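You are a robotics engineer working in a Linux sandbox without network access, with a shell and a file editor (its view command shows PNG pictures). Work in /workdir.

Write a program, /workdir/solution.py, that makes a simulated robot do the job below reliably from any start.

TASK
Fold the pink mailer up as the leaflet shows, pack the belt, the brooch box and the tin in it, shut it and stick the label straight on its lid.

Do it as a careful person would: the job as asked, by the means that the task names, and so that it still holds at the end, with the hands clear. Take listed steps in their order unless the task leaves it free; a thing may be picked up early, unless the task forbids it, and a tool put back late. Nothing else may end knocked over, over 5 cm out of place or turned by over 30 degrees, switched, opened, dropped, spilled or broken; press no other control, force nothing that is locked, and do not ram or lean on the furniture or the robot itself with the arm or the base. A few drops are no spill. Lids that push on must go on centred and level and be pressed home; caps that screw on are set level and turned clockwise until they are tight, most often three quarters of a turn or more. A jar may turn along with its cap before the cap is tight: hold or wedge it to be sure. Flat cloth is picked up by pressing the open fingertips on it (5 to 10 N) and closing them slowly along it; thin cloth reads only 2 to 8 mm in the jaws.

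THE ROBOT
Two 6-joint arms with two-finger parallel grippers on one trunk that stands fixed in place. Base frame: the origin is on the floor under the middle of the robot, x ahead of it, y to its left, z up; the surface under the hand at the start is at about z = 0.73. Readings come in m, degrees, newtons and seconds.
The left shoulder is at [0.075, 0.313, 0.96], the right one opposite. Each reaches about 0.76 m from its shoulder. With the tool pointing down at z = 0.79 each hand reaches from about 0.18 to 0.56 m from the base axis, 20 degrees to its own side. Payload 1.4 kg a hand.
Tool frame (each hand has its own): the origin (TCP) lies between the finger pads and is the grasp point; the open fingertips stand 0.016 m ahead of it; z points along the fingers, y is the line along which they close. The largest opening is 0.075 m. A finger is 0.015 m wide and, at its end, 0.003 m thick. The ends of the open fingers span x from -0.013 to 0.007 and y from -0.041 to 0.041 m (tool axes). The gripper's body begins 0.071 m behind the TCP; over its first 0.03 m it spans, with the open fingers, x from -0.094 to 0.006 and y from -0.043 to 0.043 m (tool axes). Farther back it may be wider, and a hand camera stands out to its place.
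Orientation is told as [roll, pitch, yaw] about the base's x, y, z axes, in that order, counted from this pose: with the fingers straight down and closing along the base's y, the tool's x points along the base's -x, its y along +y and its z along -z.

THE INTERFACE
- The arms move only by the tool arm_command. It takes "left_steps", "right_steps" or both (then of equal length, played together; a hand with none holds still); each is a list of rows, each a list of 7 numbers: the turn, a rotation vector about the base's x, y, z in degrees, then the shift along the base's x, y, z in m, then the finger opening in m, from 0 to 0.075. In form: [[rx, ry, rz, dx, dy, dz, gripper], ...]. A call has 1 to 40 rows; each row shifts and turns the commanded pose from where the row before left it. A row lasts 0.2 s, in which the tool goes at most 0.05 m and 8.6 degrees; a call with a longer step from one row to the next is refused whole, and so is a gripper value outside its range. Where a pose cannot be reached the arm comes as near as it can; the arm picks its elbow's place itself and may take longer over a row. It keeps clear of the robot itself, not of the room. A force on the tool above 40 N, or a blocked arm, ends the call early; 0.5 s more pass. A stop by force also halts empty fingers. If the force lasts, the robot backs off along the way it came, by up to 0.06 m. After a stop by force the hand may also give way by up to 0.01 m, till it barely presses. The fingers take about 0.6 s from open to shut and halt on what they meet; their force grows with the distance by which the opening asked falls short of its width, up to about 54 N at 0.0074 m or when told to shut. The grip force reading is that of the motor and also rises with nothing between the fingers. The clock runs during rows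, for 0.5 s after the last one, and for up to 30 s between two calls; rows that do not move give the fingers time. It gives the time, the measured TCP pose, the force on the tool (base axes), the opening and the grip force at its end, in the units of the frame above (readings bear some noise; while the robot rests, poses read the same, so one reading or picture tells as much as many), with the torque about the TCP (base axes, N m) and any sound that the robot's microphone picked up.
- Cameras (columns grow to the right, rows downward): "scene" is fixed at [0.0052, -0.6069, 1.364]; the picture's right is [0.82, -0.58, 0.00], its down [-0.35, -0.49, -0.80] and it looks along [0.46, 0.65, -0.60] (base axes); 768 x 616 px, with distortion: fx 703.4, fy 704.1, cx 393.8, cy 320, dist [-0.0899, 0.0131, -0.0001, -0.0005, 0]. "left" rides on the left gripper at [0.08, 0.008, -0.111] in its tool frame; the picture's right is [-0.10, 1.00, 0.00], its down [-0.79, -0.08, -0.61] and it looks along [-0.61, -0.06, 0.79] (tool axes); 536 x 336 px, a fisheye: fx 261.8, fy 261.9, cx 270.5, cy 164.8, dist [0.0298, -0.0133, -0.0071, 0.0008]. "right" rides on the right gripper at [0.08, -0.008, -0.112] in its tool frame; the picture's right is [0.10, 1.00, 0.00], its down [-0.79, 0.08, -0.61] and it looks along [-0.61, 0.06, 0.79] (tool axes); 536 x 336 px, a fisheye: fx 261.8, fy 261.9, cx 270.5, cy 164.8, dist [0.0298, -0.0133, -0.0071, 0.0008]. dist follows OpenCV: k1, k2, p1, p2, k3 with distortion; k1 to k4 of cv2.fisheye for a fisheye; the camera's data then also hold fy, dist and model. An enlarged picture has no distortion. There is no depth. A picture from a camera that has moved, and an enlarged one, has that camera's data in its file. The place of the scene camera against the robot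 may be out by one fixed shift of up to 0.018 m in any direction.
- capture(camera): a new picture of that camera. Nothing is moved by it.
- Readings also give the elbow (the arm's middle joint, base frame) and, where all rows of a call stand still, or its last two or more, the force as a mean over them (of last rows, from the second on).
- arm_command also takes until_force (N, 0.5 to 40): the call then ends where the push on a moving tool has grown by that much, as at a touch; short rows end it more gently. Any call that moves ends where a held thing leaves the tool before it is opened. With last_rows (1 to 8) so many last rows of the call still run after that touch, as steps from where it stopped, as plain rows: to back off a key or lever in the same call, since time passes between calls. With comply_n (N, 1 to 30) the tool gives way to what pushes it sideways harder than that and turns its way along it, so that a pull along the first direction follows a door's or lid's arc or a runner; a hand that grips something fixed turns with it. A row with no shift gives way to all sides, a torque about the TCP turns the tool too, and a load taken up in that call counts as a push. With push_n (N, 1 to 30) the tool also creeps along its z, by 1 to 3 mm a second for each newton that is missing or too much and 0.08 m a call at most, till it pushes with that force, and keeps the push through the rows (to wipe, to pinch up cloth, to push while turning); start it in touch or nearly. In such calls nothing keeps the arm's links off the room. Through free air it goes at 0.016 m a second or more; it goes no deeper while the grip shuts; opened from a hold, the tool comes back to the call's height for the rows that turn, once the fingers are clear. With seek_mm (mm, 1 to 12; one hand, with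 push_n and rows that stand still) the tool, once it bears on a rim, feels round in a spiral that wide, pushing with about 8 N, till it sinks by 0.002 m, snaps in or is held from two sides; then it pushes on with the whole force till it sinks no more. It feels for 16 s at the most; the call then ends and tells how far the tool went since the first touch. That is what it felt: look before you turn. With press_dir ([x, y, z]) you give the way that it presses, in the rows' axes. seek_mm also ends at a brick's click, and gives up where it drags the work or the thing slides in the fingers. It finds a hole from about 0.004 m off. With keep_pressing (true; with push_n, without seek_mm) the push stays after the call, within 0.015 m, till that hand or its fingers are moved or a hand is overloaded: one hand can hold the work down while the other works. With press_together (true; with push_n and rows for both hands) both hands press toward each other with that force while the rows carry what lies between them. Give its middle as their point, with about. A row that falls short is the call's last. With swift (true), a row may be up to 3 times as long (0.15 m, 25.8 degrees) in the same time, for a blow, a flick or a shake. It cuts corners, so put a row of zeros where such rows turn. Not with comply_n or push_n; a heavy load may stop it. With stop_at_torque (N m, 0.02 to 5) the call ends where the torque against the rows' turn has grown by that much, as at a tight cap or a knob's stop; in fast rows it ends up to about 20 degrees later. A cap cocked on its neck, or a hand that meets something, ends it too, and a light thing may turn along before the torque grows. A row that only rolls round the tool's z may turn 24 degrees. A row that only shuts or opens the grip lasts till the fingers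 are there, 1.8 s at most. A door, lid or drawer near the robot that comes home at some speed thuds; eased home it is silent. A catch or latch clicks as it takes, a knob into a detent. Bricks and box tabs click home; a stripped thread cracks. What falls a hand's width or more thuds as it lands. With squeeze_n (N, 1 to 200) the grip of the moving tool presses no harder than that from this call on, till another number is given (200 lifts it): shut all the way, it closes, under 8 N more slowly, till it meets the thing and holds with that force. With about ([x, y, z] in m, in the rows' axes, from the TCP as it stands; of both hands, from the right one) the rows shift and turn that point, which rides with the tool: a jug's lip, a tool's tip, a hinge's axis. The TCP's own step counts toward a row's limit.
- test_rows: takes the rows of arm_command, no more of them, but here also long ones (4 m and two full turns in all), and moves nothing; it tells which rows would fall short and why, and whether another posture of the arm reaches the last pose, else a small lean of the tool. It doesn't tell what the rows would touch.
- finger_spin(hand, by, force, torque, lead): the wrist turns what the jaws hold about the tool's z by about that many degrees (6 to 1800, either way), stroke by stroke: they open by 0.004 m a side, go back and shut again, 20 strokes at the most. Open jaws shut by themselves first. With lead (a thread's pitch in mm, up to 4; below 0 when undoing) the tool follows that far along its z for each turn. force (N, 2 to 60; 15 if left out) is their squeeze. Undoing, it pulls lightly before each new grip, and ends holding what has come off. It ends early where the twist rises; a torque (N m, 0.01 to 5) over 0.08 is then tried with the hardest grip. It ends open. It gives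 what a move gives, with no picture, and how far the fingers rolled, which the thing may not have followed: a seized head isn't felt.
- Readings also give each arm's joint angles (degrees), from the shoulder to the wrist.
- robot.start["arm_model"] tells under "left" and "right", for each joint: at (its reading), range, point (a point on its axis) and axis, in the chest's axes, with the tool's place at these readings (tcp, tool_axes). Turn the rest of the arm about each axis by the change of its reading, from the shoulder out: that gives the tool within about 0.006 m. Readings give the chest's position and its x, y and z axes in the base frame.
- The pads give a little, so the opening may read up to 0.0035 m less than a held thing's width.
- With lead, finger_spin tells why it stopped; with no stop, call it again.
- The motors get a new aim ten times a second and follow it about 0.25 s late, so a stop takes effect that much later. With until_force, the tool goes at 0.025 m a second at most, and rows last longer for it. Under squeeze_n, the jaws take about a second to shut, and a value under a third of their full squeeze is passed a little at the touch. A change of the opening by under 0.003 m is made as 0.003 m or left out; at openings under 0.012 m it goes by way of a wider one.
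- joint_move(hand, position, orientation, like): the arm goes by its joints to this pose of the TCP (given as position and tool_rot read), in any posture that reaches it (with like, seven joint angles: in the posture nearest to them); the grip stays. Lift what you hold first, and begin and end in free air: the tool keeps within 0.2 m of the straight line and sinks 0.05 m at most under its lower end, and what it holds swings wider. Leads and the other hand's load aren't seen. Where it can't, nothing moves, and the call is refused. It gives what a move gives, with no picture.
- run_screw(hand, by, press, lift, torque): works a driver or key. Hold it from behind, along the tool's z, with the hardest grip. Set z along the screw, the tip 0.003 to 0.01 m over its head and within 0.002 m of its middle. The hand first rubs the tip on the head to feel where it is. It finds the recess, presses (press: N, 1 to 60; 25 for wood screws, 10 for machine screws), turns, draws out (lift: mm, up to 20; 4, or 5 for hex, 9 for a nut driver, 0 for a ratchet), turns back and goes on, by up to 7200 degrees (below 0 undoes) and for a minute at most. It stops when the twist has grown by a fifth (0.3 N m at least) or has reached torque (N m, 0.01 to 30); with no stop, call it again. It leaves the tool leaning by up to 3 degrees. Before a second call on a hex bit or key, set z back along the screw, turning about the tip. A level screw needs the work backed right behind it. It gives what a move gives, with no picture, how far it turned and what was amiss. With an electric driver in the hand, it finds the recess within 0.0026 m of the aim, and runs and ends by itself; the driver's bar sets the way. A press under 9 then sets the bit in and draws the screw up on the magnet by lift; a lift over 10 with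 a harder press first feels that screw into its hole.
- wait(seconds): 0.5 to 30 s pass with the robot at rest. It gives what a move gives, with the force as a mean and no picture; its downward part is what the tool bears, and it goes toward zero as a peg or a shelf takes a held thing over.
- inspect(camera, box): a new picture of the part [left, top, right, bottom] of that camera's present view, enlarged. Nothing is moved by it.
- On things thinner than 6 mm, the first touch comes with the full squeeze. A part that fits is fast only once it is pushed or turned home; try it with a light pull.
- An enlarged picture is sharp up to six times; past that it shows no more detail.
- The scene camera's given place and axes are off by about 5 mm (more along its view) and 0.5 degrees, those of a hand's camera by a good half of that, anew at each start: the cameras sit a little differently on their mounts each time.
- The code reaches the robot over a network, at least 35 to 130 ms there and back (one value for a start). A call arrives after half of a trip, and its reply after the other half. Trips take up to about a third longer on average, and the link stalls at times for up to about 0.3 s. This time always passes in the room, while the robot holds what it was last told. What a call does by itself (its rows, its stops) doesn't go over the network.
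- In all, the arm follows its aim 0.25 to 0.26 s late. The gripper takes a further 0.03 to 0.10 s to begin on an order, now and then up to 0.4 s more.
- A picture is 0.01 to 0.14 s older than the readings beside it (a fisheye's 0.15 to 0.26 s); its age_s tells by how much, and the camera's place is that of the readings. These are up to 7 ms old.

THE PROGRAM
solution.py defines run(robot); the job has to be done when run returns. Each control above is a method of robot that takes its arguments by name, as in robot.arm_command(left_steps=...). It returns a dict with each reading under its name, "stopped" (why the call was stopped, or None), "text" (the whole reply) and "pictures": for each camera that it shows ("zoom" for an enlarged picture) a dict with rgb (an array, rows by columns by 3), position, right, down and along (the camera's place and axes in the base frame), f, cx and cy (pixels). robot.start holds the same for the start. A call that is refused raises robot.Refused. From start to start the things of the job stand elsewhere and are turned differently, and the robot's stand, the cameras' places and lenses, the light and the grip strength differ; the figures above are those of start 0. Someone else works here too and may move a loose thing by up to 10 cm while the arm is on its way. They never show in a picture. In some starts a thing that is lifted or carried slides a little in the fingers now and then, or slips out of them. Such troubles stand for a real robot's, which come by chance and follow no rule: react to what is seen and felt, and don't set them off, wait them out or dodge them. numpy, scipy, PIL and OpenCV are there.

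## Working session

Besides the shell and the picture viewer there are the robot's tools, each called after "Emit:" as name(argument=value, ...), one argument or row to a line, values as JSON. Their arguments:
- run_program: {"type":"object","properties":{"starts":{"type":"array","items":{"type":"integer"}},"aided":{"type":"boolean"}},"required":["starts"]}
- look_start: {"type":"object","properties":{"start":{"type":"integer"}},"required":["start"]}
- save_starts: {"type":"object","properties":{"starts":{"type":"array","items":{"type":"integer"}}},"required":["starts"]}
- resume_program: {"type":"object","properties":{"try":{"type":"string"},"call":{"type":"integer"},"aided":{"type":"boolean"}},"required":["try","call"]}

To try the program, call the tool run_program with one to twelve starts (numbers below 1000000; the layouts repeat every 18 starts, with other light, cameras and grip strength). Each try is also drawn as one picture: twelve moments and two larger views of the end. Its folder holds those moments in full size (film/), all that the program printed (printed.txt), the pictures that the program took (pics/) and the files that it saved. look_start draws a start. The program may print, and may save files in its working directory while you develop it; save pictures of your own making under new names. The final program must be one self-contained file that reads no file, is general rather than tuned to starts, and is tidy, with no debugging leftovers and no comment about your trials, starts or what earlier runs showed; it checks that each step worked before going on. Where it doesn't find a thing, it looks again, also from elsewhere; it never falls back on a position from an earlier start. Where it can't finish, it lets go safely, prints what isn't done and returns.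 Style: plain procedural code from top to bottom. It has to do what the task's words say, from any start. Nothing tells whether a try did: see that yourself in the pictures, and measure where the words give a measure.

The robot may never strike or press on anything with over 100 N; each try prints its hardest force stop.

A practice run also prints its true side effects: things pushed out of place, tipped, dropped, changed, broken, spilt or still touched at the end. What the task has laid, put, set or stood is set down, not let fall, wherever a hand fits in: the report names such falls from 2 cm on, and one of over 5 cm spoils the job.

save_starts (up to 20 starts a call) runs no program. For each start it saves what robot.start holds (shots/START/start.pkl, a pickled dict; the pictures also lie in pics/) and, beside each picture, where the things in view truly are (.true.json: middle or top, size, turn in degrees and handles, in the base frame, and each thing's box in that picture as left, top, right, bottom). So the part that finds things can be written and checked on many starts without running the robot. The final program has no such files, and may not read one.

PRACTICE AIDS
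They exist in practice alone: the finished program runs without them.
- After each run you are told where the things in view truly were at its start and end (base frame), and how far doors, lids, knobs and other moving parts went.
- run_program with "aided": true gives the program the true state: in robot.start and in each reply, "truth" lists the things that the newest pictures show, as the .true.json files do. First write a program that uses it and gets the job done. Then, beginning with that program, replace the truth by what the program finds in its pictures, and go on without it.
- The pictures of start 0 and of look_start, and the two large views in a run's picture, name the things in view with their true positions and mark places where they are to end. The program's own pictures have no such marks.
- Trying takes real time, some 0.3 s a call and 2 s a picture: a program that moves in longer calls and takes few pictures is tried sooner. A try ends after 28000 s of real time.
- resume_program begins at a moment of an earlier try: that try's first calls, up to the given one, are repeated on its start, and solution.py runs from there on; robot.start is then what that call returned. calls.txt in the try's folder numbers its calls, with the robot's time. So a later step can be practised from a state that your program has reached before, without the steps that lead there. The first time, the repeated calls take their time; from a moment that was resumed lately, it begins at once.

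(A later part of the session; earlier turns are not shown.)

```bash
cd /workdir; cat src/40_vision.py src/45_look.py src/50_start.py
```

```text
# ---------------------------------------------------------------- pictures

def camera_pose(view):
    """Where a hand's camera truly was, by the present calibration."""
    hand, q = view["camera"], view["q"]
    p, R = forward(hand, q + joint_error(hand, q, view["load"]))[:2]
    mount = ARM[hand]["mount"]
    return p + R @ (view["mounted"][0] + mount[:3]), R @ turn(mount[3:]) @ view["mounted"][1]


def take(camera):
    view = dict(STATE["robot"].capture(camera=camera)["pictures"][camera], camera=camera)
    view["eye"], view["axes"] = given_pose(view)
    if camera in HANDS:
        p, R = read_pose(camera)
        view.update(q=read_joints(camera), load=ARM[camera]["load"], gap=read_gap(camera),
                    mounted=(R.T @ (view["eye"] - p), R.T @ view["axes"]))
        view["eye"], view["axes"] = camera_pose(view)
    add_features(view)
    return view


def add_features(view):
    """'pink' is high on the card; 'hidden' marks the border and what is as dark as a gripper."""
    rgb = view["rgb"].astype(np.float32)
    pink = cv2.GaussianBlur((rgb[..., 0] + rgb[..., 2]) / 2 - 0.8 * rgb[..., 1], (0, 0), 0.8)
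    light = cv2.GaussianBlur(rgb.mean(2), (0, 0), 1.5)
    hue = cv2.GaussianBlur((rgb[..., 0] + rgb[..., 2]) / 2 - rgb[..., 1], (0, 0), 2)
    dark = (light < 0.5 * np.median(light[hue >= np.percentile(hue, 96)])).astype(np.uint8)
    hidden = cv2.dilate(cv2.morphologyEx(dark, cv2.MORPH_OPEN, np.ones((7, 7))), np.ones((9, 9)))
    hidden[:2] = hidden[-2:] = hidden[:, :2] = hidden[:, -2:] = 1
    view.update(pink=pink, hidden=hidden.astype(np.float32))


def project(view, points, eye=None, camera_axes=None):
    """Pixels of points; far outside the picture for those that the lens cannot see."""
    q = (points - (view["eye"] if eye is None else eye)) @ (view["axes"] if camera_axes is None else camera_axes)
    radius = np.hypot(q[..., 0], q[..., 1]) + 1e-9
    angle = np.arctan2(radius, q[..., 2])
    k = view.get("dist", np.zeros(5))
    if view.get("model") == "fisheye":
        seen, t = angle < 1.25, angle
        scale = t * (1 + k[0] * t ** 2 + k[1] * t ** 4 + k[2] * t ** 6 + k[3] * t ** 8) / radius
    else:
        seen, t = angle < 0.9, np.tan(angle)
        scale = t * (1 + k[0] * t ** 2 + k[1] * t ** 4 + k[4] * t ** 6) / radius
    scale = np.where(seen, scale, 5 / radius)
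    return np.stack([view["f"] * scale * q[..., 0] + view["cx"],
                     view.get("fy", view["f"]) * scale * q[..., 1] + view["cy"]], -1)


def sample(image, pixels):
    flat = pixels.reshape(len(pixels), -1, 2).astype(np.float32)
    values = cv2.remap(image, flat[..., 0], flat[..., 1], cv2.INTER_LINEAR, borderMode=cv2.BORDER_REPLICATE)
    return values.reshape(pixels.shape[:-1] + image.shape[2:])


def plane_grid(xs, ys, z):
    x, y = np.meshgrid(xs, ys, indexing="ij")
    return np.stack([x, y, np.full_like(x, z, dtype=float)], -1)


# ---------------------------------------------------------------- finding the flat blank

def search_blank(view):
    """(score, place, yaw) of the flat blank, to a few centimetres."""
    cell = 5.0
    grid = plane_grid(np.arange(0, 900, cell), np.arange(-650, 550, cell), MAILER["place"][2])
    pixels = project(view, grid)
    rgb = sample(view["rgb"], pixels).astype(np.float32)
    seen = (sample(view["hidden"], pixels) < 0.5).astype(np.float32)
    pink = ((rgb[..., 0] + rgb[..., 2]) / 2 - rgb[..., 1]) / (rgb.mean(2) + 20)
    pink = np.clip(pink - np.percentile(pink[seen > 0], 35), 0, 0.07) * seen
    best = (0.0, MAILER["place"], MAILER["yaw"])
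    for yaw in np.arange(-150.0, -29, 4):
        inside = np.zeros((131, 131), np.float32)
        for panel in PANELS.values():
            corners = panel["outline"] @ turn(yaw * UP)[:2, :2].T / cell + 65
            cv2.fillPoly(inside, [np.round(corners[:, ::-1]).astype(np.int32)], 1)
        around = cv2.dilate(inside, np.ones((13, 13))) - inside
        sums = [cv2.filter2D(image, -1, mask, borderType=cv2.BORDER_CONSTANT)
                for mask in (inside, around) for image in (pink, seen)]
        score = (sums[0] / (sums[1] + 50) - sums[2] / (sums[3] + 50)) * np.sqrt(np.abs(sums[1] * sums[3]))
        at = np.unravel_index(score.argmax(), score.shape)
        if score[at] > best[0]:
            best = (float(score[at]), grid[at], yaw)
    return best


def cut_edges(mailer, eye):
    """Points on the cut edges that the eye sees, steps along and out from them, and which have no card behind."""
    frames = panel_frames(mailer)
    points, along, out, slots = [], [], [], []
    for name, (R, t) in frames.items():
        cuts = PANELS[name]["cuts"]
        face = np.sign((eye - t) @ R[:, 2]) * CARD / 2 * R[:, 2]
        points.append(cuts[:, :2] @ R[:, :2].T + t + face)
        along.append(cuts[:, 2:] @ R[:, :2].T)
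        out.append((cuts[:, :1:-1] * (1, -1)) @ R[:, :2].T)
        slots += [name == "base"] * len(cuts)
    points, along, out = np.vstack(points), np.vstack(along), np.vstack(out)
    seen = first_hit(frames, eye, points - 0.3 * out) > 0.99
    free = np.isinf(first_hit(frames, eye, points + 4 * out)) | slots
    return points[seen], along[seen], out[seen], free[seen]


def edge_pixels(view, points, along, out, eye=None, camera_axes=None):
    """Pixels of edge points and the edges' outward normals in the picture."""
    pixels, ahead, beside = (project(view, points + step, eye, camera_axes) for step in (0, along, out))
    normals = unit((ahead - pixels)[:, ::-1] * (1, -1) + 1e-9)
    return pixels, normals * np.where(((beside - pixels) * normals).sum(1) < 0, -1, 1)[:, None]


def nearest_drop(view, pixels, normals, reach):
    """Along each normal, how far off the picture's pink falls most steeply, and by how much."""
    steps = np.arange(-reach - 1, reach + 1.1, 0.5)
    line = pixels[:, None] + steps[:, None] * normals[:, None]
    profile = np.mean([sample(view["pink"], line + k * normals[:, None, ::-1] * (1, -1)) for k in (-1, 0, 1)], 0)
    steps = steps[2:-2]
    drop = (profile[:, :-4] - profile[:, 4:]) * (1 - sample(view["hidden"], line[:, 2:-2]))
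    best = np.clip((drop * np.exp(-0.5 * (steps / reach) ** 2)).argmax(1), 1, len(steps) - 2)
    before, peak, after = (drop[np.arange(len(best)), best + k] for k in (-1, 0, 1))
    shift = 0.25 * np.clip((before - after) / np.minimum(before - 2 * peak + after, -1e-6), -2, 2)
    return steps[best] + shift, peak * (sample(view["hidden"], pixels) < 0.1)


def locate_camera(view, doubt):
    """Fit the camera's pose to the flat blank's edges. Gives (eye, axes, covariance), or None."""
    eye, camera_axes = view["eye"], view["axes"]
    points, along, out, free = cut_edges(MAILER, eye)
    soft = cv2.GaussianBlur(view["pink"], (0, 0), 3)

    def contrast(swing):
        pixels, normals = edge_pixels(view, points[free], along[free], out[free], eye, camera_axes @ turn(swing))
        a, b = pixels - 4 * normals, pixels + 4 * normals
        return ((sample(soft, a) - sample(soft, b)) * (1 - sample(view["hidden"], a)) * (1 - sample(view["hidden"], b))).sum()

    swings = np.arange(-doubt, doubt + 0.1, 1.5)
    camera_axes = camera_axes @ turn(max(((a, b, c) for a in swings for b in swings for c in swings[::2]), key=contrast))
    prior = np.diag(4 / vec(12, 12, 12, 3, 3, 3) ** 2)
    for reach in (12, 8, 5, 3, 3):
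        pixels, normals = edge_pixels(view, points, along, out, eye, camera_axes)
        shift, drop = nearest_drop(view, pixels, normals, reach)
        if (drop > 0).sum() < 80:
            return None
        use = (drop > max(1.5, 0.25 * np.percentile(drop[drop > 0], 85))) & (free | (reach <= 3))
        found = (pixels + shift[:, None] * normals)[use]

        def misses(x):
            return ((project(view, points[use], eye + x[:3], turn(x[3:]) @ camera_axes) - found) * normals[use]).sum(1)

        for _ in range(4):
            miss = misses(np.zeros(6))
            slope = np.array([(misses(0.01 * e) - miss) / 0.01 for e in np.eye(6)]).T
            weighted = slope / (1 + (miss / max(0.5, reach / 5)) ** 2)[:, None]
            information = weighted.T @ slope + prior
            x = -np.linalg.solve(information, weighted.T @ miss + prior @ np.r_[eye - view["eye"], 0, 0, 0])
            eye, camera_axes = eye + x[:3], turn(x[3:]) @ camera_axes
    if (np.abs(miss) < 1).sum() < max(90, 0.72 * len(miss)):
        return None
    return eye, camera_axes, 2 * np.linalg.inv(information)


def fingertip_corner(view, side):
    """The corner of a fingertip that the hand's own camera sees against what lies ahead, in tool axes."""
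    return vec(4.3, side * (view["gap"] / 2 + 2.0), 0)


def find_fingertip(view, side):
    """Pixel of an open fingertip, if it stands out against a light ground."""
    u, v = np.round(project(view, fingertip_corner(view, side), *view["mounted"])).astype(int)
    patch = view["rgb"][v - 20:v + 20, u - 24:u + 24].astype(np.float32).mean(2)
    patch = cv2.resize(patch, None, fx=4, fy=4, interpolation=cv2.INTER_CUBIC)
    finger, ground = np.percentile(patch[-24:], 8), np.median(patch[:60])
    if ground < 1.8 * finger or np.percentile(patch[:24], 2) < 0.7 * ground:
        return None
    dark = cv2.morphologyEx((patch < (finger + ground) / 2).astype(np.uint8), cv2.MORPH_OPEN, np.ones((9, 9)))
    parts = cv2.connectedComponents(dark)[1]
    rows, columns = np.nonzero(parts == np.bincount(parts[-1], dark[-1]).argmax())
    top = columns[rows < rows.min() + 12]
    off = vec((top.mean() - 1.5) / 4 - 24, (rows.min() - 2) / 4 - 20)
    return vec(u, v) + off if np.ptp(top) <= 40 and np.linalg.norm(off) < 14 else None


def adjust_arms(views, touches=()):
    """Find the joints' offsets and sag, the cameras' mounts and the blank's place that explain all views and touches."""
    place, yaw = vec(*MAILER["place"][:2], TABLE), MAILER["yaw"]
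    tips = {}
    for view in views:
        for side, pixel in view["tips"].items():
            tips.setdefault((view["camera"], side), (view, []))[1].append(pixel)

    def misses(x):
        for hand, values in zip(HANDS, USUAL_ERRORS + ERROR_SPREAD * x[4:].reshape(2, 3, 6)):
            ARM[hand].update(zip(("offset", "sag", "mount"), values))
        MAILER.update(place=place + x[:3] * (40, 40, 0.7), yaw=yaw + 8 * x[3])
        frame, out = turn(MAILER["yaw"] * UP), [x]
        for view in views:
            eye, camera_axes = camera_pose(view)
            seen_eye, seen_axes, whiten = view["seen"]
            miss = whiten @ np.r_[eye - on_mailer(*seen_eye), rotvec(camera_axes @ (frame @ seen_axes).T)]
            out.append(miss / (1 + miss @ miss / 25) ** 0.25)
        for (hand, side), (view, pixels) in tips.items():
            mount, (eye, camera_axes) = ARM[hand]["mount"], view["mounted"]
            pixel = project(view, fingertip_corner(view, side), eye + mount[:3], turn(mount[3:]) @ camera_axes)
            out.append((pixel - np.median(pixels, 0)) / 0.6)
        for hand, q, load in touches:
            p, R = forward(hand, q + joint_error(hand, q, load))[:2]
            miss = (p[2] - overhang(R) - MAILER["place"][2] - CARD) / 0.5
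            out.append([miss / (1 + miss ** 2 / 9) ** 0.4])
        return np.concatenate(out)

    misses(least_squares(misses, np.zeros(4 + 2 * USUAL_ERRORS.size), xtol=1e-4, ftol=1e-4).x)
    for hand in HANDS:
        q = ARM[hand]["q"]
        ARM[hand]["aim"] = pose(*forward(hand, q + joint_error(hand, q))[:2], ARM[hand]["aim"]["gap"])


def study(view, doubt):
    """Add to a hand's view where its camera stood on the blank and where its fingertips showed."""
    located = locate_camera(view, doubt)
    if located is None:
        return False
    eye, camera_axes, covariance = located
    play = jacobian(view["camera"], view["q"], eye) * vec(0.08, 0.08, 0.1, 0.15, 0.15, 0.15)
    whiten = np.linalg.cholesky(np.linalg.inv(covariance + play @ play.T + np.diag([0.1] * 3 + [0.002] * 3))).T
    view["seen"] = (in_mailer(eye), turn(-MAILER["yaw"] * UP) @ camera_axes, whiten)
    tips = {side: find_fingertip(view, side) for side in (1, -1) if view["gap"] > 70}
    view["tips"] = {side: pixel for side, pixel in tips.items() if pixel is not None}
    return True


# ---------------------------------------------------------------- looking at the mailer as it is folded

def view_poses(hand, eye, target):
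    """Poses, rolled every way, in which the hand's camera sees a target just over its fingers."""
    place, camera_axes = ARM[hand]["camera"]
    ahead = unit(target - eye)
    aimed = axes(ahead, cross(ahead, Y_AXIS + 0.01)) @ turn(vec(-13, 0, 0)) @ camera_axes.T
    R = np.array([turn(roll * ahead) @ aimed for roll in range(0, 360, 15)])
    return pose(eye - R @ place, R)


def view_from(hand, eyes, target):
    """A picture from the first of some places that the hand's camera can take, or None."""
    for eye in eyes:
        ways = view_poses(hand, eye, target)
        q, margin = inverse(hand, ways["p"], ways["R"])
        fit = np.flatnonzero((margin > 10) & (clearance(hand, ways) > 35))
        if len(fit):
            best = fit[np.abs(q[fit] - ARM[hand]["q"]).sum(1).argmin()]
            travel(hand, pose(ways["p"][best], ways["R"][best]), rest=2)
            return take(hand)
    note("no view", hand, in_mailer(eyes[0]))  #dev
    return None


def mailer_views(hand):
    s = SIDE[hand]
    views = []
    for x, y, z in ((190, -90, 270), (270, 50, 230), (70, -30, 380)):
        eyes = [on_mailer(s * (x + dx), y + dy, z + dz) for dx, dy, dz in
                ((0, 0, 0), (0, 0, 35), (30, 25, 35), (30, -30, 35), (60, 0, 70), (0, 50, 70), (90, -40, 70))]
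        views.append(view_from(hand, eyes, on_mailer(0, 15, 55)))
    return [view for view in views if view]


def look(*names):
    """With the hands that are free, find where the mailer lies and how far these panels are folded."""
    views = []
    for hand in HANDS:
        if not ARM[hand]["way_out"]:
            views += mailer_views(hand)
            go_home(hand)
    fit_mailer(views, names)


def survey():
    views = []
    for hand, y in (("left", 300), ("right", -340)):
        for eye, target in (((270, y, 1130), (440, y, TABLE)), ((330, 0.6 * y, 1100), (520, y, TABLE)),
                            ((330, 0.5 * y, 1100), (680, -100, TABLE + 60))):
            views.append(view_from(hand, [vec(*eye) + (d, 0, 0) for d in (0, 30, -30)], vec(*target)))
        go_home(hand)
    find_things([view for view in views if view])


# ---------------------------------------------------------------- first look and calibration

def leaning(hand, point, tilt, roll=0.0, swing=0.0):
    """Tool axes that point down and, by the tilt, away from the shoulder."""
    out = turn(swing * UP) @ unit((point - SHOULDER[hand]) * (1, 1, 0))
    z = sin(tilt) * out - cos(tilt) * UP
    return turn(roll * z) @ axes(z, -out)


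def find_blank():
    """Look from above, from several places if need be, until the blank's outline fits a picture."""
    for x, y in ((290, 110), (360, 170), (250, 40), (330, 260)):
        for hand in HANDS[::-1]:
            point = vec(x, -y * SIDE[hand], 930)
            travel(hand, pose(point, leaning(hand, point, 8, 0, -15 * SIDE[hand]), 75), rest=2)
            view = take(hand)
            _, MAILER["place"], MAILER["yaw"] = search_blank(view)
            if study(view, 4.5):
                adjust_arms([view])
                return view
            travel(hand, home(hand))
    raise Failed("the flat mailer was not found")


def calibration_poses(hand, view):
    """Varied poses from which the hand's camera sees much of the blank."""
    chance = np.random.default_rng(1)
    edges = cut_edges(MAILER, view["eye"])[0]
    ways = []
    for roll in np.tile([-75, -40, 0, 40, 75], 150):
        point = on_mailer(*chance.uniform((-150, -120, 115), (150, 80, 150)))
        way = pose(point, leaning(hand, point, chance.uniform(0, 40), roll, chance.uniform(-50, 50)), 75)
        pixels = project(view, edges, point + way["R"] @ view["mounted"][0], way["R"] @ view["mounted"][1])
        shown = ((np.abs(pixels - (view["cx"], 105)) < (230, 95)).all(1)).mean()
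        if (shown > 0.55 and sum(r == roll for r, _ in ways) < 2 and inverse(hand, point, way["R"])[1] > 12
                and clearance(hand, way) > 45):
            ways.append((roll, way))
    return [way for _, way in sorted(ways, key=lambda item: inverse(hand, item[1]["p"], item[1]["R"])[0][5])]


def touch_blank(hand):
    """Joint readings with the fingertips resting on the card, which tell their height."""
    touches = []
    for x, y in ((110, 0), (20, 120), (20, -85)):
        point = on_mailer(SIDE[hand] * x, y, CARD)
        tilts = [t for t in range(0, 50, 8) if inverse(hand, point + 30 * UP, leaning(hand, point, t))[1] > 12]
        ways = [pose(point, leaning(hand, point, tilt, roll)) for tilt in tilts for roll in (0, 50, -50)]
        ways = [way for way in ways if room_gaps(hand, way, []).min() > 25]
        if ways:
            press_on(hand, shifted(ways[0], overhang(ways[0]["R"]) * UP), 4)
            touches.append((hand, read_joints(hand), ARM[hand]["load"]))
            release(hand)
    travel(hand, home(hand))
    return touches


def calibrate():
    """The blank, whose outline is known, serves to measure where the hands truly are."""
    for hand in HANDS:
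        aim = ARM[hand]["aim"]
        move({hand: pose(aim["p"] + UP * max(0, 940 - aim["p"][2]), aim["R"], aim["gap"])})
        jump(hand, home(hand))
    views = [find_blank()]
    for hand in (views[0]["camera"], other(views[0]["camera"])):
        good = 0
        for way in calibration_poses(hand, views[0]):
            travel(hand, way, rest=2)
            view = take(hand)
            if study(view, 3 if good > 2 else 7.5):
                views.append(view)
                good += 1
                if good == 3:
                    adjust_arms(views)
        travel(hand, home(hand))
        note("calibration views", hand, good)  #dev
        if good < 4:
            raise Failed(f"the {hand} hand's camera does not make out the mailer")
    adjust_arms(views)
    touches = []
    for hand in HANDS:
        jump(hand, home(hand))
        touches += touch_blank(hand)
    adjust_arms(views, touches)
    STATE["table edge"] = outline_points()[:, 0].min() - 8
    note("calibrated", MAILER["place"], MAILER["yaw"], [(ARM[h]["offset"], ARM[h]["mount"]) for h in HANDS])  #dev
    note("touch misses", [round(forward(h, q + joint_error(h, q, l))[0][2] - 733 - overhang(forward(h, q)[1]), 1) for h, q, l in touches])  #dev
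    return views
```

```bash
cd /workdir; cat src/60_moves.py src/70_place.py
```

```text
# ---------------------------------------------------------------- ways of handling the card
# A hand that is at work has a way out, by which it leaves when it is done or when something goes wrong.

X_AXIS, Y_AXIS = vec(1, 0, 0), vec(0, 1, 0)


def tool(z, x):
    """Tool axes from directions in the mailer's frame."""
    return axes(along_mailer(*z), along_mailer(*x))


def slanted(tilt, heading, roll=0.0):
    """Tool axes that point down and, by the tilt, along a heading in the mailer's frame (0 is X, 90 is Y)."""
    out = vec(cos(heading), sin(heading), 0)
    R = tool(sin(tilt) * out - cos(tilt) * UP, -out)
    return turn(roll * R[:, 2]) @ R


def overhang(R, thickness=3.0):
    """How far the lowest corner of a fingertip lies under the middle of its end."""
    return 4.0 * abs(R[2, 0]) + thickness * abs(R[2, 1])


def shifted(way, shift=(0, 0, 0), **changes):
    return {**way, "p": way["p"] + shift, **changes}


def slack(way, rise=0.0):
    return shifted(way, rise * UP, force=np.zeros(3), torque=np.zeros(3))


def carried(way, place, yaw):
    """A waypoint as it is when the mailer has gone to another place."""
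    T = turn((yaw - MAILER["yaw"]) * UP)
    return {**way, "p": place + (way["p"] - MAILER["place"]) @ T.T, "R": T @ way["R"]}


def pause(seconds):
    STATE["reply"] = STATE["robot"].wait(seconds=seconds)


def enter(hand, path, bulk=0.0):
    """Go to the beginning of a path, which is also the way out."""
    travel(hand, path[0], rest=0, bulk=bulk)
    ARM[hand]["way_out"] = path[::-1]


def release(hand, way_out=None):
    """Ease off, open as far as on the way in, and leave."""
    way, out = ARM[hand]["aim"], way_out or ARM[hand]["way_out"]
    ARM[hand]["way_out"] = []
    if out:
        out = out[np.argmin([np.linalg.norm(w["p"] - way["p"]) for w in out]):]
        out = [pose(w["p"], w["R"], w["gap"]) for w in out]
        opened = pose(way["p"], way["R"], out[0]["gap"])
        if opened["gap"] > way.get("shut", way["gap"]) + 3:
            move({hand: slack(way)}, push=3, rest=0)
            out = [opened, opened] + out
        move({hand: out}, speed=11, rest=0, squeeze_n=200)


def withdraw():
    """Both hands let go, the one that holds the mailer down last, and go home."""
    order = sorted(HANDS, key=lambda hand: ARM[hand].get("holding", False))
    for hand in order:
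        release(hand)
        ARM[hand]["holding"] = False
    STATE["at work on"] = ()
    for hand in order[::-1]:
        go_home(hand)


def go_home(hand):
    way = ARM[hand]["aim"]
    if np.linalg.norm(way["p"] - home(hand)["p"]) > 15:
        travel(hand, home(hand, way["gap"]), rest=0)


def land(hand, way):
    """From above a place, come down gently and then press as the waypoint says."""
    move({hand: slack(way, 5)}, speed=8, rest=0)
    move({hand: [slack(way, -1.5), shifted(way, force=-4 * UP)]}, speed=1.5, push=1, rest=0)
    move({hand: way}, push=3)


def press_on(hand, way, force):
    enter(hand, [slack(way, 25), slack(way, 8), slack(way)])
    land(hand, shifted(way, force=-force * UP))
    show(hand, "press")  #dev


def hold(hand, spots, beside, folds, force=18.0, gaps=(60, 40, 0)):
    """Press the mailer down at one of some spots, out of the way of the other hand and of the coming folds."""
    best, least = None, np.inf
    for rank, gap in enumerate(gaps):
        level = (np.abs(JAW_LINE[:, 2]) < 0.02) | (gap == 0)
        for spot in spots:
            k = knot((*spot, CARD)[:3], -UP, [{}, *folds], -force * UP, gap, only=level & (POINTING[:, 2] < -0.55))
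            stances, cost, _ = knot_costs(hand, k, beside)
            way = knot_pose(k, stances)
            cost = cost + crowding(hand, slack(way, 25), k["shapes"][:1], beside[:1]) + 60 * rank
            cost = cost + 0.01 * np.degrees(np.arccos(-POINTING[stances, 2])) ** 2
            if len(cost) and cost.min() < least:
                best, least = knot_pose(k, stances[cost.argmin()]), cost.min()
    note("hold", hand, least)  #dev
    if best is None:
        raise Failed(f"there is no room for the {hand} hand to hold the mailer")
    press_on(hand, best, force)
    ARM[hand]["holding"] = True


def pinch(hand, path):
    """Go in along a path and shut the fingers on the faces of a panel."""
    enter(hand, path)
    settle(hand)
    move({hand: path[1:]}, speed=10)
    settle(hand)
    move({hand: shifted(path[-1], gap=CARD, shut=0)}, rest=3, squeeze_n=200)
    show(hand, f"pinched {read_gap(hand):.1f}")  #dev
    if not 1 < read_gap(hand) < 5:
        raise Failed(f"the {hand} hand did not get hold of the card")
    ARM[hand]["holding"] = True


def bear(hand, force, point=None):
    """Bear down on what a hand has pinched, as if at another point if one is given."""
    way = ARM[hand]["aim"]
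    lever = np.zeros(3) if point is None else point - way["p"]
    move({hand: shifted(way, force=-force * UP, torque=cross(lever, -force * UP) / 1000)}, push=2.5, rest=0)


def softness(hand, direction):
    """Millimetres by which the fingertips give to a newton."""
    slopes = direction @ jacobian(hand, ARM[hand]["q"])[:3]
    return float((np.degrees(slopes) / 1000 / STIFFNESS) @ slopes)


def follow(hand, path, hinge, axis, most=3.0):
    """Push a flap round its crease, as hard as it takes to keep up with the waypoints; the other hand bears the push."""
    holder, extra, moved = other(hand), 0.0, np.zeros(3)
    grip, (p0, R0) = ARM[holder]["aim"], true_pose(holder)
    for aim in path:
        lag = 0.0
        for _ in range(3):
            way = shifted(aim, moved, force=turn(-lag / 2 * axis) @ (aim["force"] + extra * unit(aim["force"])))
            back = -0.8 * way["force"] * (1, 1, 0)
            brace = dict(grip, force=grip["force"] + back, torque=cross(way["p"] - grip["p"], back) / 1000)
            move({hand: way, holder: brace}, speed=8, push=2, rest=0)
            p, R = true_pose(holder)
            moved = p + R @ R0.T @ (hinge - p0) - hinge
            aimed, got = cross(axis, aim["p"] - hinge), cross(axis, true_pose(hand)[0] - hinge - moved)
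            lag = angle_of(got @ aimed, cross(got, aimed) @ axis)
            note(f"lag {lag:.0f} r {np.linalg.norm(got):.0f} extra {extra:.1f} moved {moved.round()}", tstr())  #dev
            behind = np.radians(lag) * np.linalg.norm(aimed)
            last, extra = extra, float(np.clip(extra + 0.7 * behind / softness(hand, unit(aimed)), -0.7, most))
            if lag < 10 or last == most:
                break


def fold_flap(hand, name, spot, top, forces, reach=42):
    """Fold a flap over with the shut fingers, while the other hand holds the mailer. The spot is on its crease."""
    start, hinge, frame = fold(name), on_panel(name, *spot), panel_axes(name, {name: 0})
    out, face = PANELS[name]["out"] @ frame, frame[2]

    def at(angle, r=reach, away=0.0, share=1.0, rise=0.0):
        push = -sin(angle) * out + cos(angle) * face
        point = hinge + r * (cos(angle) * out + sin(angle) * face) - (CARD / 2 + away) * push + rise * UP
        force = share * (np.interp(angle, (55, 90), forces) if start < 20 else forces[1])
        return knot(point, push, {name: angle}, force * push, only=POINTING @ push > -0.5, panel=name)

    angles = np.linspace(start, top, int((top - start) / 15) + 2)[1:]
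    path = plan(hand, [at(start, reach + 26, 14, 0, 20), at(start, away=12, share=0), at(start, share=0),
                       *(at(angle) for angle in angles)])
    grip = ARM[other(hand)]["aim"]
    enter(hand, path)
    move({hand: path[1]}, speed=10)
    settle(hand)
    move({hand: path[2]}, speed=6, rest=0)
    follow(hand, path[3:], on_mailer(*hinge), along_mailer(*cross(out, face)))
    pause(2)
    closeup(); show(hand, name)  #dev
    rest = MAILER["folds"][name] = 0.6 * (top - 9)
    back = [slack(way) for way, angle in zip(path[2:], (start, *angles)) if angle > rest - 28][::-1]
    move({hand: back + [shifted(back[-1], 35 * along_mailer(*out) + 15 * UP)], other(hand): grip}, speed=12, rest=0)
    ARM[hand]["way_out"] = []


# ---------------------------------------------------------------- bringing the mailer to where the hands have room

BEST_PLACE, BEST_YAW = vec(350, -15), -90.0
# Balls (X, Y, Z, radius) that the hands pass through as they raise the back wall and as they roll the sides.
ROOM_BEHIND = [(x, y, 8, 12) for x in (-150, -215) for y in (190, 240, 295)] + [(-300, 230, 110, 60), (170, 0, 70, 70)]
ROOM_BESIDE = [(s * x, y, z, r) for s in (1, -1)
               for x, y, z, r in ((250, 0, 45, 6), (300, -50, 120, 55), (150, 70, 70, 60), (150, -70, 70, 60))]


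def outline_points():
    return np.vstack([PANELS[name]["cuts"][::3, :2] @ R[:, :2].T + t for name, (R, t) in folded().items()])


def table_room(balls, place, yaw):
    """How far balls that go with the mailer would keep from the things about."""
    return (box_gaps(place + balls[:, :3] @ turn(yaw * UP).T, ROOM.values()) - balls[:, 3]).min()


def outline_balls():
    points = in_mailer(outline_points())
    return np.c_[points, np.full(len(points), 2.0)]


def can_slide(outline, place, yaw):
    """Whether the mailer can go straight to a place without brushing anything."""
    rooms = [table_room(outline, MAILER["place"] + t * (place - MAILER["place"]), MAILER["yaw"] + t * (yaw - MAILER["yaw"]))
             for t in np.linspace(0, 1, 9)]
    return min(rooms) > min(rooms[0] - 2, 10)


def working_place(hand_room):
    """The place and yaw, as near to the best as can be, that leave room round the mailer and for the hands."""
    outline = outline_balls()
    balls = np.vstack([outline, *hand_room])
    nearest = STATE["table edge"] + 64
    choices = []
    for x in np.unique(np.maximum(nearest, BEST_PLACE[0] + np.arange(-40, 57, 8))):
        for y in np.arange(-210, 121, 15):
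            for yaw in BEST_YAW + np.arange(-16, 17, 8):
                place = vec(x, y, MAILER["place"][2])
                cost = np.sum(((place[:2] - BEST_PLACE) / (4, 25)) ** 2) + ((yaw - BEST_YAW) / 2) ** 2
                choices.append((cost + max(0, 18 - table_room(balls, place, yaw)) ** 2, place, yaw))
    for _, place, yaw in sorted(choices, key=lambda choice: choice[0]):
        if can_slide(outline, place, yaw):
            note("place", _, place, yaw, table_room(balls, place, yaw))  #dev
            return place, yaw
    return MAILER["place"], MAILER["yaw"]


def slide(hand, place, yaw):
    """Move the mailer by a wall that the hand has pinched."""
    way = slack(ARM[hand]["aim"])
    goal = carried(way, place, yaw)
    move({hand: [way, slack(way, 2), slack(goal, 2), goal]}, speed=10, spin=3)
    ARM[hand]["way_out"] = [carried(w, place, yaw) for w in ARM[hand]["way_out"]]
    MAILER.update(place=place, yaw=yaw)


def front_pinches(hand, place, yaw):
    """Paths onto the front wall from the hand's own side, each with its pose at the place where the mailer is to go."""
    s, lean = SIDE[hand], turn((fold("front wall") - 90) * along_mailer(-1, 0, 0))
    for tilt in (38, 30, 22, 46):
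        for x in (38, 30):
            way = pose(on_mailer(*on_panel("front wall", s * x, -88.5)), lean @ slanted(tilt, 90 + 90 * s), 32)
            yield [shifted(way, 45 * UP), way, carried(shifted(way, force=-10 * UP), place, yaw)]


def hold_front(hands, place, yaw):
    """Pinch the front wall with the first of the hands that has room, set it upright and slide the mailer to a place."""
    plans = [(*least_crowded(hand, front_pinches(hand, place, yaw), [], []), hand) for hand in hands]
    _, path, hand = min(plans, key=lambda plan: plan[0])
    note("room", hand, _)  #dev
    if path is None:
        raise Failed("there is no room to take hold of the front wall")
    go_home(other(hand))
    pinch(hand, path[:2])
    way, upright = ARM[hand]["aim"], turn((fold("front wall") - 90) * along_mailer(1, 0, 0))
    crease = on_mailer(0, -54, CARD / 2)
    move({hand: dict(way, p=crease + upright @ (way["p"] - crease), R=upright @ way["R"])}, spin=3, rest=0)
    MAILER["folds"]["front wall"] = 90.0
    slide(hand, place, yaw)
    return hand


def drag(place, yaw):
    """Press both open fingertips on the flat blank and move it."""
    force, best = 8.0, (np.inf,)
    for hand in HANDS:
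        for spot in ((0, 10), (0, 50), (0, -30), (0, 90)):
            k = knot((*spot, CARD), -UP, force=-force * UP, gap=70, only=(np.abs(JAW_LINE[:, 2]) < 0.02) & (POINTING[:, 2] < -0.8))
            stances, cost, _ = knot_costs(hand, k)
            cost = cost + crowding(hand, carried(knot_pose(k, stances), place, yaw), [])
            cost = cost + 0.05 * np.degrees(np.arccos(-POINTING[stances, 2])) ** 2 + 0.2 * abs(spot[1] - 30)
            if len(cost) and cost.min() < best[0]:
                best = (cost.min(), hand, knot_pose(k, stances[cost.argmin()]))
    if len(best) == 1:
        raise Failed("there is no room to move the blank")
    _, hand, way = best
    note("room", hand, _)  #dev
    press_on(hand, way, force)
    goal, radius = carried(way, place, yaw), way["gap"] / 2
    motion = unit(np.r_[goal["p"] - way["p"], np.radians(yaw - MAILER["yaw"]) * radius])
    rub = dict(force=force * (0.7 * motion[:3] - UP), torque=0.7 * force * motion[3] * radius / 1000 * UP)
    move({hand: [dict(way, **rub), dict(goal, **rub)]}, speed=6, spin=2, push=2)
    closeup(); show(hand, "dragged")  #dev
    p, R = true_pose(hand)
    end = dict(goal, p=vec(*p[:2], goal["p"][2]))
    move({hand: end}, push=2, rest=0)
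    release(hand, [slack(end), slack(end, 25)])
    MAILER.update(place=place, yaw=yaw)
```

```bash
cd /workdir; cat src/75_fold.py
```

```text
# ---------------------------------------------------------------- the front and back walls

def pry_path(point, normal, side, top, chord):
    """One finger stands on the card, the other on the table just outside its edge; they shut, and the hand rocks."""
    point, normal = on_mailer(*point, 0), along_mailer(*normal, 0)
    R = axes(-cos(2.3) * UP - sin(2.3) * normal, side * cross(normal, UP))
    heel = -int(np.sign(normal @ R[:, 1]))

    def at(lift=0.0, gap=75.0, down=0.0, lean=0.0, share=1.0, angle=0.0, **more):
        way = pose(point - 71 * normal + (CARD + lift) * UP, turn(angle * cross(normal, UP)) @ R, gap,
                   -down * UP - lean * normal, heel)
        return dict(way, finger=heel * share, **more)

    return [at(25), at(5), at(down=16, share=0.3), at(0, 71, 16, 4, 0.3, shut=chord - 6),
            *(at(0, 71 - a / 12, 18 + a / 4, 4, 1, a, shut=chord - 6) for a in np.arange(0, top + 1, 4.0))]


def pry(hand, path):
    """Bend a flat panel up far enough for a finger to get under it."""
    enter(hand, path)
    move({hand: path[1]}, speed=8)
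    settle(hand)
    land(hand, path[2])
    move({hand: path[3]}, speed=2, rest=4, squeeze_n=12)
    move({hand: path[4:]}, spin=3)
    snap(hand); show(hand, f"pried {read_gap(hand):.1f}")  #dev
    way = shifted(path[-1], shut=75)
    ARM[hand]["way_out"] = []
    move({hand: [way, way, slack(way), slack(way, 8), shifted(path[0], 18 * UP)]}, speed=8, push=6, squeeze_n=200)


def front_pries():
    return (pry_path((x, -114.7), (0, -1), side, 24, 61) for x in (35, -35, 60, -60) for side in (1, -1)
            if on_mailer(x, -125, 0)[0] > STATE["table edge"] + 2)


def front_sweep(x, tilt, swing, side, start):
    """A finger's pad takes the front wall by its rim and carries it over."""
    R = slanted(tilt, 90 + swing, 90 * side)
    finger = int(np.sign(R[:, 1] @ along_mailer(0, -1, 0)))

    def at(angle, away=0.0, inward=0.0, onward=0.0):
        out, ahead = along_mailer(0, -cos(angle), sin(angle)), along_mailer(0, sin(angle), cos(angle))
        rim = on_mailer(x, -54, CARD / 2) + 60.7 * out - CARD / 2 * ahead
        beyond = along_mailer(0, sin(tilt), -cos(tilt)) if angle < 90 - tilt else -out
        depth = min(np.interp(angle, (9, 45), (9.5, 16)), (rim - MAILER["place"])[2] / cos(tilt))
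        return pose(rim + depth * beyond + along_mailer(0, -away, 0),
                    slanted(tilt + np.interp(angle, (90, 140), (0, 14)), 90 + swing, 90 * side),
                    np.interp(angle, (60, 100), (75, 30)), onward * ahead - inward * out, finger)

    bite = np.interp(start, (20, 45), (5, 0))
    return [shifted(at(start, 12), 25 * UP), at(start, 12), at(start, 1), at(start, 0, bite),
            *(at(a, 0, np.interp(a, (20, 45), (4, 0)), 2.5) for a in (*np.arange(start + 6, 148, 6), 152))]


def front_sweeps(start):
    return (front_sweep(x, tilt, swing, side, start) for tilt in (25, 20, 16) for x in (25, -25, 50, -50)
            for swing in (0, 15) for side in (1, -1))


def front_crowding(place, yaw):
    """How short of room the right hand would be in raising the front wall, if the blank lay at a place."""
    now = dict(MAILER)
    MAILER.update(place=place, yaw=yaw)
    cost = least_crowded("right", front_pries(), [], [])[0]
    if np.isfinite(cost):
        cost = max(cost, least_crowded("right", front_sweeps(9), [], [])[0])
    MAILER.update(now)
    return cost


def make_room_in_front():
    """Drag the blank, no farther than need be, to where the front wall can be raised."""
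    if front_crowding(MAILER["place"], MAILER["yaw"]) < 80:
        return False
    outline = outline_balls()
    moves = [(x, y, a) for x in range(-72, 73, 12) for y in range(-60, 61, 30) for a in range(-30, 31, 10)
             if abs(MAILER["yaw"] + a - BEST_YAW) < 26]
    for x, y, a in sorted(moves, key=lambda m: np.linalg.norm(vec(*m) * (1, 0.7, 1.5))):
        place, yaw = MAILER["place"] + (x, y, 0), MAILER["yaw"] + a
        if 305 < place[0] < 470 and can_slide(outline, place, yaw) and all(
                front_crowding(place + (slip, 0, 0), yaw) < 40 for slip in (-5, 5)):
            note("drag to", place, yaw)  #dev
            drag(place, yaw)
            return True
    raise Failed("there is no place where the front wall can be raised")


def raise_front_wall():
    if fold("front wall") < 5:
        if not make_room_in_front():
            pry("right", roomiest("right", front_pries()))
            MAILER["folds"]["front wall"] = 9.0
        return
    path = roomiest("right", front_sweeps(fold("front wall")), [], [])
    x = in_mailer(path[0]["p"])[0]
    enter("right", path)
    hold("left", [(0.5 * x, 30), (-0.3 * x, 30)], path[::4] + path[-1:], [{"front wall": a} for a in (90, 120, 142)], 20, (0,))
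    move({"right": path[1]}, speed=5)
    settle("right")
    move({"right": path[2:4]}, speed=3, push=2)
    snap("right"); show("right", "touch", path[0]["finger"])  #dev
    move({"right": path[4:]}, speed=6)
    pause(5)
    closeup(); show("right", "swept", path[0]["finger"])  #dev
    back = [way for way in path[::-1] if in_mailer(contact(way))[1] > -75]
    release("right", back + [shifted(back[-1], 45 * UP)])
    MAILER["folds"]["front wall"] = 82.0


def back_sweep(pitches, swings, last_reach, start):
    """The shut fingers slide flat under the lid's far end and carry the lid, and with it the back wall, over."""
    def at(angle, x, force=0.7):
        r = np.interp(angle, (0, 30, 120, 138), (186, 188, 178, last_reach))
        pitch, swing = (np.interp(angle, (50, 130), values) for values in (pitches, swings))
        return pose(on_mailer(-x, 54 + r * cos(angle), max(6, r * sin(angle))),
                    tool((cos(pitch) * cos(swing), cos(pitch) * sin(swing), -sin(pitch)), -Y_AXIS),
                    0, force * along_mailer(0, -sin(angle), cos(angle)))

    begin = max(0, start - 14)
    angles = [a for a in (*range(10, 131, 10), 138) if a > begin]
    return [shifted(at(begin, 95, 0), 30 * UP if start < 20 else along_mailer(-50, 0, 0)), at(begin, 95, 0), at(begin, 56, 0),
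            *(at(a, np.interp(a, (0, 30), (57, 45))) for a in angles), at(142, 45, 2), at(146, 45, 3)]


def raise_back_wall():
    """The lid's weight and the crease's spring are too much for a hold on a side flap, until the crease has been broken."""
    if fold("back wall") < 6.5:
        place, yaw = working_place(ROOM_BEHIND + ROOM_BESIDE)
        if np.linalg.norm(place - MAILER["place"]) > 20 or abs(yaw - MAILER["yaw"]) > 8:
            hold_front(HANDS[::-1], place, yaw)
            return
        pry("left", roomiest("left", [pry_path((-99, 111.6), (0, 1), side, 28, 58) for side in (1, -1)]))
        MAILER["folds"]["back wall"] = 9.0
        return
    start = fold("back wall") + 0.6 * fold("lid")
    path = roomiest("left", (back_sweep((pitch, last[0]), (swing, last[1]), reach, start) for reach in (85, 105, 125)
                             for pitch in (24, 28, 32) for swing in (15, 25, 35) for last in ((55, 0), (50, 15), (65, 15))), [], [])
    angles = np.array([angle_of(*(in_mailer(way["p"])[1:] - (54, 0))) for way in path])
    enter("left", path)
    if start < 30:
        first = [way for way, angle in zip(path, angles) if angle < 95]
        hold("right", [(0, -10), (30, -10)], first[::3] + first[-1:], [{"back wall": a, "lid": 6} for a in (70, 86)], 16)
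        move({"left": path[1]}, speed=6)
        settle("left")
        move({"left": path[2]}, speed=4)
        move({"left": first[3:]}, speed=10)
        closeup(); show("left", "first")  #dev
        move({"left": [slack(way) for way in first[:4:-1]]}, speed=12)
        release("right")
        MAILER["folds"]["back wall"] = 45.0
    rest = path[6:] if start < 30 else path[1:]
    hold("right", [(170, 0), (150, 0), (160, -15), (185, -10)], rest[::3] + rest[-1:],
         [{"back wall": a} for a in (70, 90, 110, 125, 140, 150)], 16, (60, 45))
    move({"left": rest}, speed=10)
    pause(5)
    closeup(); show("left", "swept")  #dev
    back = [way for way, angle in zip(path[2:], angles[2:]) if angle > 62][::-1]
    release("left", back + [shifted(back[-1], along_mailer(-70, 0, 20))])
    MAILER["folds"].update({"back wall": 80.0, "lid": 0.0})


# ---------------------------------------------------------------- the ears and the sides

def ear_is_in(name):
    return fold(name) > 78


def fold_ear(hand, end):
    fold_flap(hand, f"{hand} {end} ear", (85 * SIDE[hand], 64 if end == "back" else -64), 160, (1.6, 1.0), 40)


def fold_ears(hand, ends):
    """A hand folds ears on its own side, while the other one holds the front wall."""
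    go_home(hand)
    hold_front([other(hand)], *working_place(ROOM_BESIDE))
    bear(other(hand), 10)
    look("back wall")
    for end in ends:
        if not ear_is_in(f"{hand} {end} ear"):
            fold_ear(hand, end)


def fold_right_ears():
    fold_ears("right", ("front", "back"))


def fold_left_front_ear():
    fold_ears("left", ("front",))


def hold_back_ear():
    """The right hand pinches its back ear and holds the back wall upright by it, so that no ear props up a wall's top."""
    def at(angle, gap, **more):
        point = vec(84, 54, CARD / 2) + 28 * vec(0, cos(angle), sin(angle)) + 21 * vec(0, -sin(angle), cos(angle))
        return dict(pose(on_mailer(*point), slanted(angle - 46, 90), gap), **more)

    def way_in(way):
        return [shifted(way, 45 * UP - 20 * way["R"][:, 2]), way]

    start = fold("back wall")
    pinch("right", way_in(at(start, 34)))
    move({"right": [at(angle, CARD, shut=0) for angle in np.linspace(start, 91, 4)]}, spin=3, rest=0)
    ARM["right"]["way_out"] = way_in(at(91, 30))[::-1]
    bear("right", 10)
    MAILER["folds"]["back wall"] = 91.0


def side_panels(hand):
    return [f"{hand} {part}" for part in ("outer wall", "wall top", "inner wall")]


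def side_is_locked(hand):
    outer, top, inner = map(fold, side_panels(hand))
    return outer > 82 and outer + top + inner > 255


def astride(hand, z, force=0.0, x=84.5, gap=10.0, **more):
    """The fingers on both faces of a side wall, and the palm's edge over its top."""
    return dict(pose(on_mailer(SIDE[hand] * x, 32, z), slanted(48, 90), gap, -force * UP), **more)


def roll_path(hand, forward_tilt, inward_tilt):
    """The outer finger lifts the side flap; the inner one rolls its end over and down."""
    s = SIDE[hand]
    crease = vec(88 * s, 0, CARD / 2)

    def ray(angle):
        return vec(s * cos(angle), 0, sin(angle))

    def way(point, push, angle, force, gap=0.0):
        R = (turn(np.interp(angle, (20, 135, 195, 240), (inward_tilt, 23, 20, 3)) * along_mailer(0, s, 0))
             @ slanted(np.interp(angle, (90, 220), (forward_tilt, 48)), 90))
        point = point - push * (CARD / 2 + np.abs(along_mailer(*push) @ R) @ (4.5, 1.5, 0))
        return pose(on_mailer(*point), R, gap, force * along_mailer(*push), s)

    def lift(angle, r, force=0.8):
        return way(crease + r * ray(angle), ray(angle + 90), angle, force)

    def roll(bend):
        point = crease + 61.5 * UP + 7 * ray(90 + bend / 2) + 38 * ray(90 + bend) + np.interp(bend, (0, 120), (0, 28)) * Y_AXIS
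        gap = (94 + np.interp(bend, (90, 140), (12, 0)) - s * point[0]) * np.interp(bend, (15, 60), (0, 1))
        return way(point, ray(180 + bend), 90 + bend, 1.5, min(gap, 75))

    return [shifted(lift(14, 158, 0), 15 * UP), lift(14, 148, 0), lift(14, 116, 0),
            *(lift(a, np.interp(a, (20, 90), (116, 107))) for a in (22, 32, 43, 54, 66, 78, 90)),
            *(roll(bend) for bend in range(15, 136, 15))]


def roll_side(hand):
    """The holding hand tips the mailer so that a finger gets under the side flap, which is then rolled over the ears."""
    s, holder = SIDE[hand], other(hand)
    path = roomiest(hand, (roll_path(hand, a, b) for a in (35, 25, 45, 15) for b in (30, 20, 40)),
                    [folded(without=side_panels(hand))])
    grip, tip, pivot = ARM[holder]["aim"], turn(13 * along_mailer(0, -s, 0)), on_mailer(-s * 88, 0, 0)
    enter(hand, path)
    move({holder: [slack(grip), dict(slack(grip), p=pivot + tip @ (grip["p"] - pivot), R=tip @ grip["R"])]}, spin=2.5)
    closeup(); show(holder, "rocked")  #dev
    move({hand: path[1:3]}, speed=8, rest=0)
    move({holder: [slack(grip), grip], hand: path[3]}, spin=2)
    move({hand: path[4:16]}, speed=7, rest=0)
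    STATE["heard"] = ""
    ARM[hand]["way_out"] = [astride(hand, z, 0, 80, 30) for z in (10, 20, 45, 80)]
    move({hand: path[16:] + [astride(hand, 22, 0, 79, 28)]}, speed=5, squeeze_n=6)
    closeup(); show(hand, f"rolled {read_gap(hand):.1f}", s)  #dev


def lock_side(hand):
    """Squeeze the double wall shut and press on its top till the tabs click into their slots."""
    move({hand: astride(hand, 16, 0, 79, 28)}, speed=4)
    move({hand: astride(hand, 18, shut=0)}, speed=3, rest=4, squeeze_n=200)
    for force, squeeze in ((0, 9), (12, 9), (18, 9), (24, 9), (24, 6), (24, 3)):
        note("lock", force, squeeze, read_gap(hand), STATE["heard"])  #dev
        if "click" in STATE["heard"]:
            break
        move({hand: astride(hand, 11 if force else 18, force, shut=0)}, speed=3, push=3, rest=3, squeeze_n=squeeze)
    closeup(); show(hand, f"locked {read_gap(hand):.1f} {STATE['heard']}")  #dev
    if "click" not in STATE["heard"]:
        raise Failed(f"the {hand} side's tabs did not click")
    MAILER["folds"].update(dict.fromkeys(side_panels(hand) + ["front wall", "back wall"], 90.0))
    move({hand: [astride(hand, 16, 0, 83, 18), astride(hand, 11, 20, 83, 18)]}, speed=3, rest=2, squeeze_n=200)
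    move({hand: astride(hand, 16, 0, 83, 18)}, speed=3, rest=0)


def fold_left_side():
    hold_back_ear()
    look("left front ear", "left back ear")
    for _ in range(2):
        if not ear_is_in("left back ear"):
            fold_ear("left", "back")
            look("left front ear", "left back ear")
    if not ear_is_in("left back ear"):
        raise Failed("the left back ear is not in")
    roll_side("left")
    lock_side("left")


def fold_right_side():
    way = astride("left", 16, gap=30)
    enter("left", [shifted(way, 64 * UP), way])
    settle("left")
    move({"left": way}, speed=10)
    move({"left": astride("left", 16, shut=0)}, rest=3, squeeze_n=200)
    if not 6 < read_gap("left") < 13:
        raise Failed("the left hand did not get hold of its side wall")
    ARM["left"]["holding"] = True
    slide("left", *working_place(ROOM_BESIDE[:4]))
    bear("left", 10)
    look()
    roll_side("right")
    lock_side("right")
```

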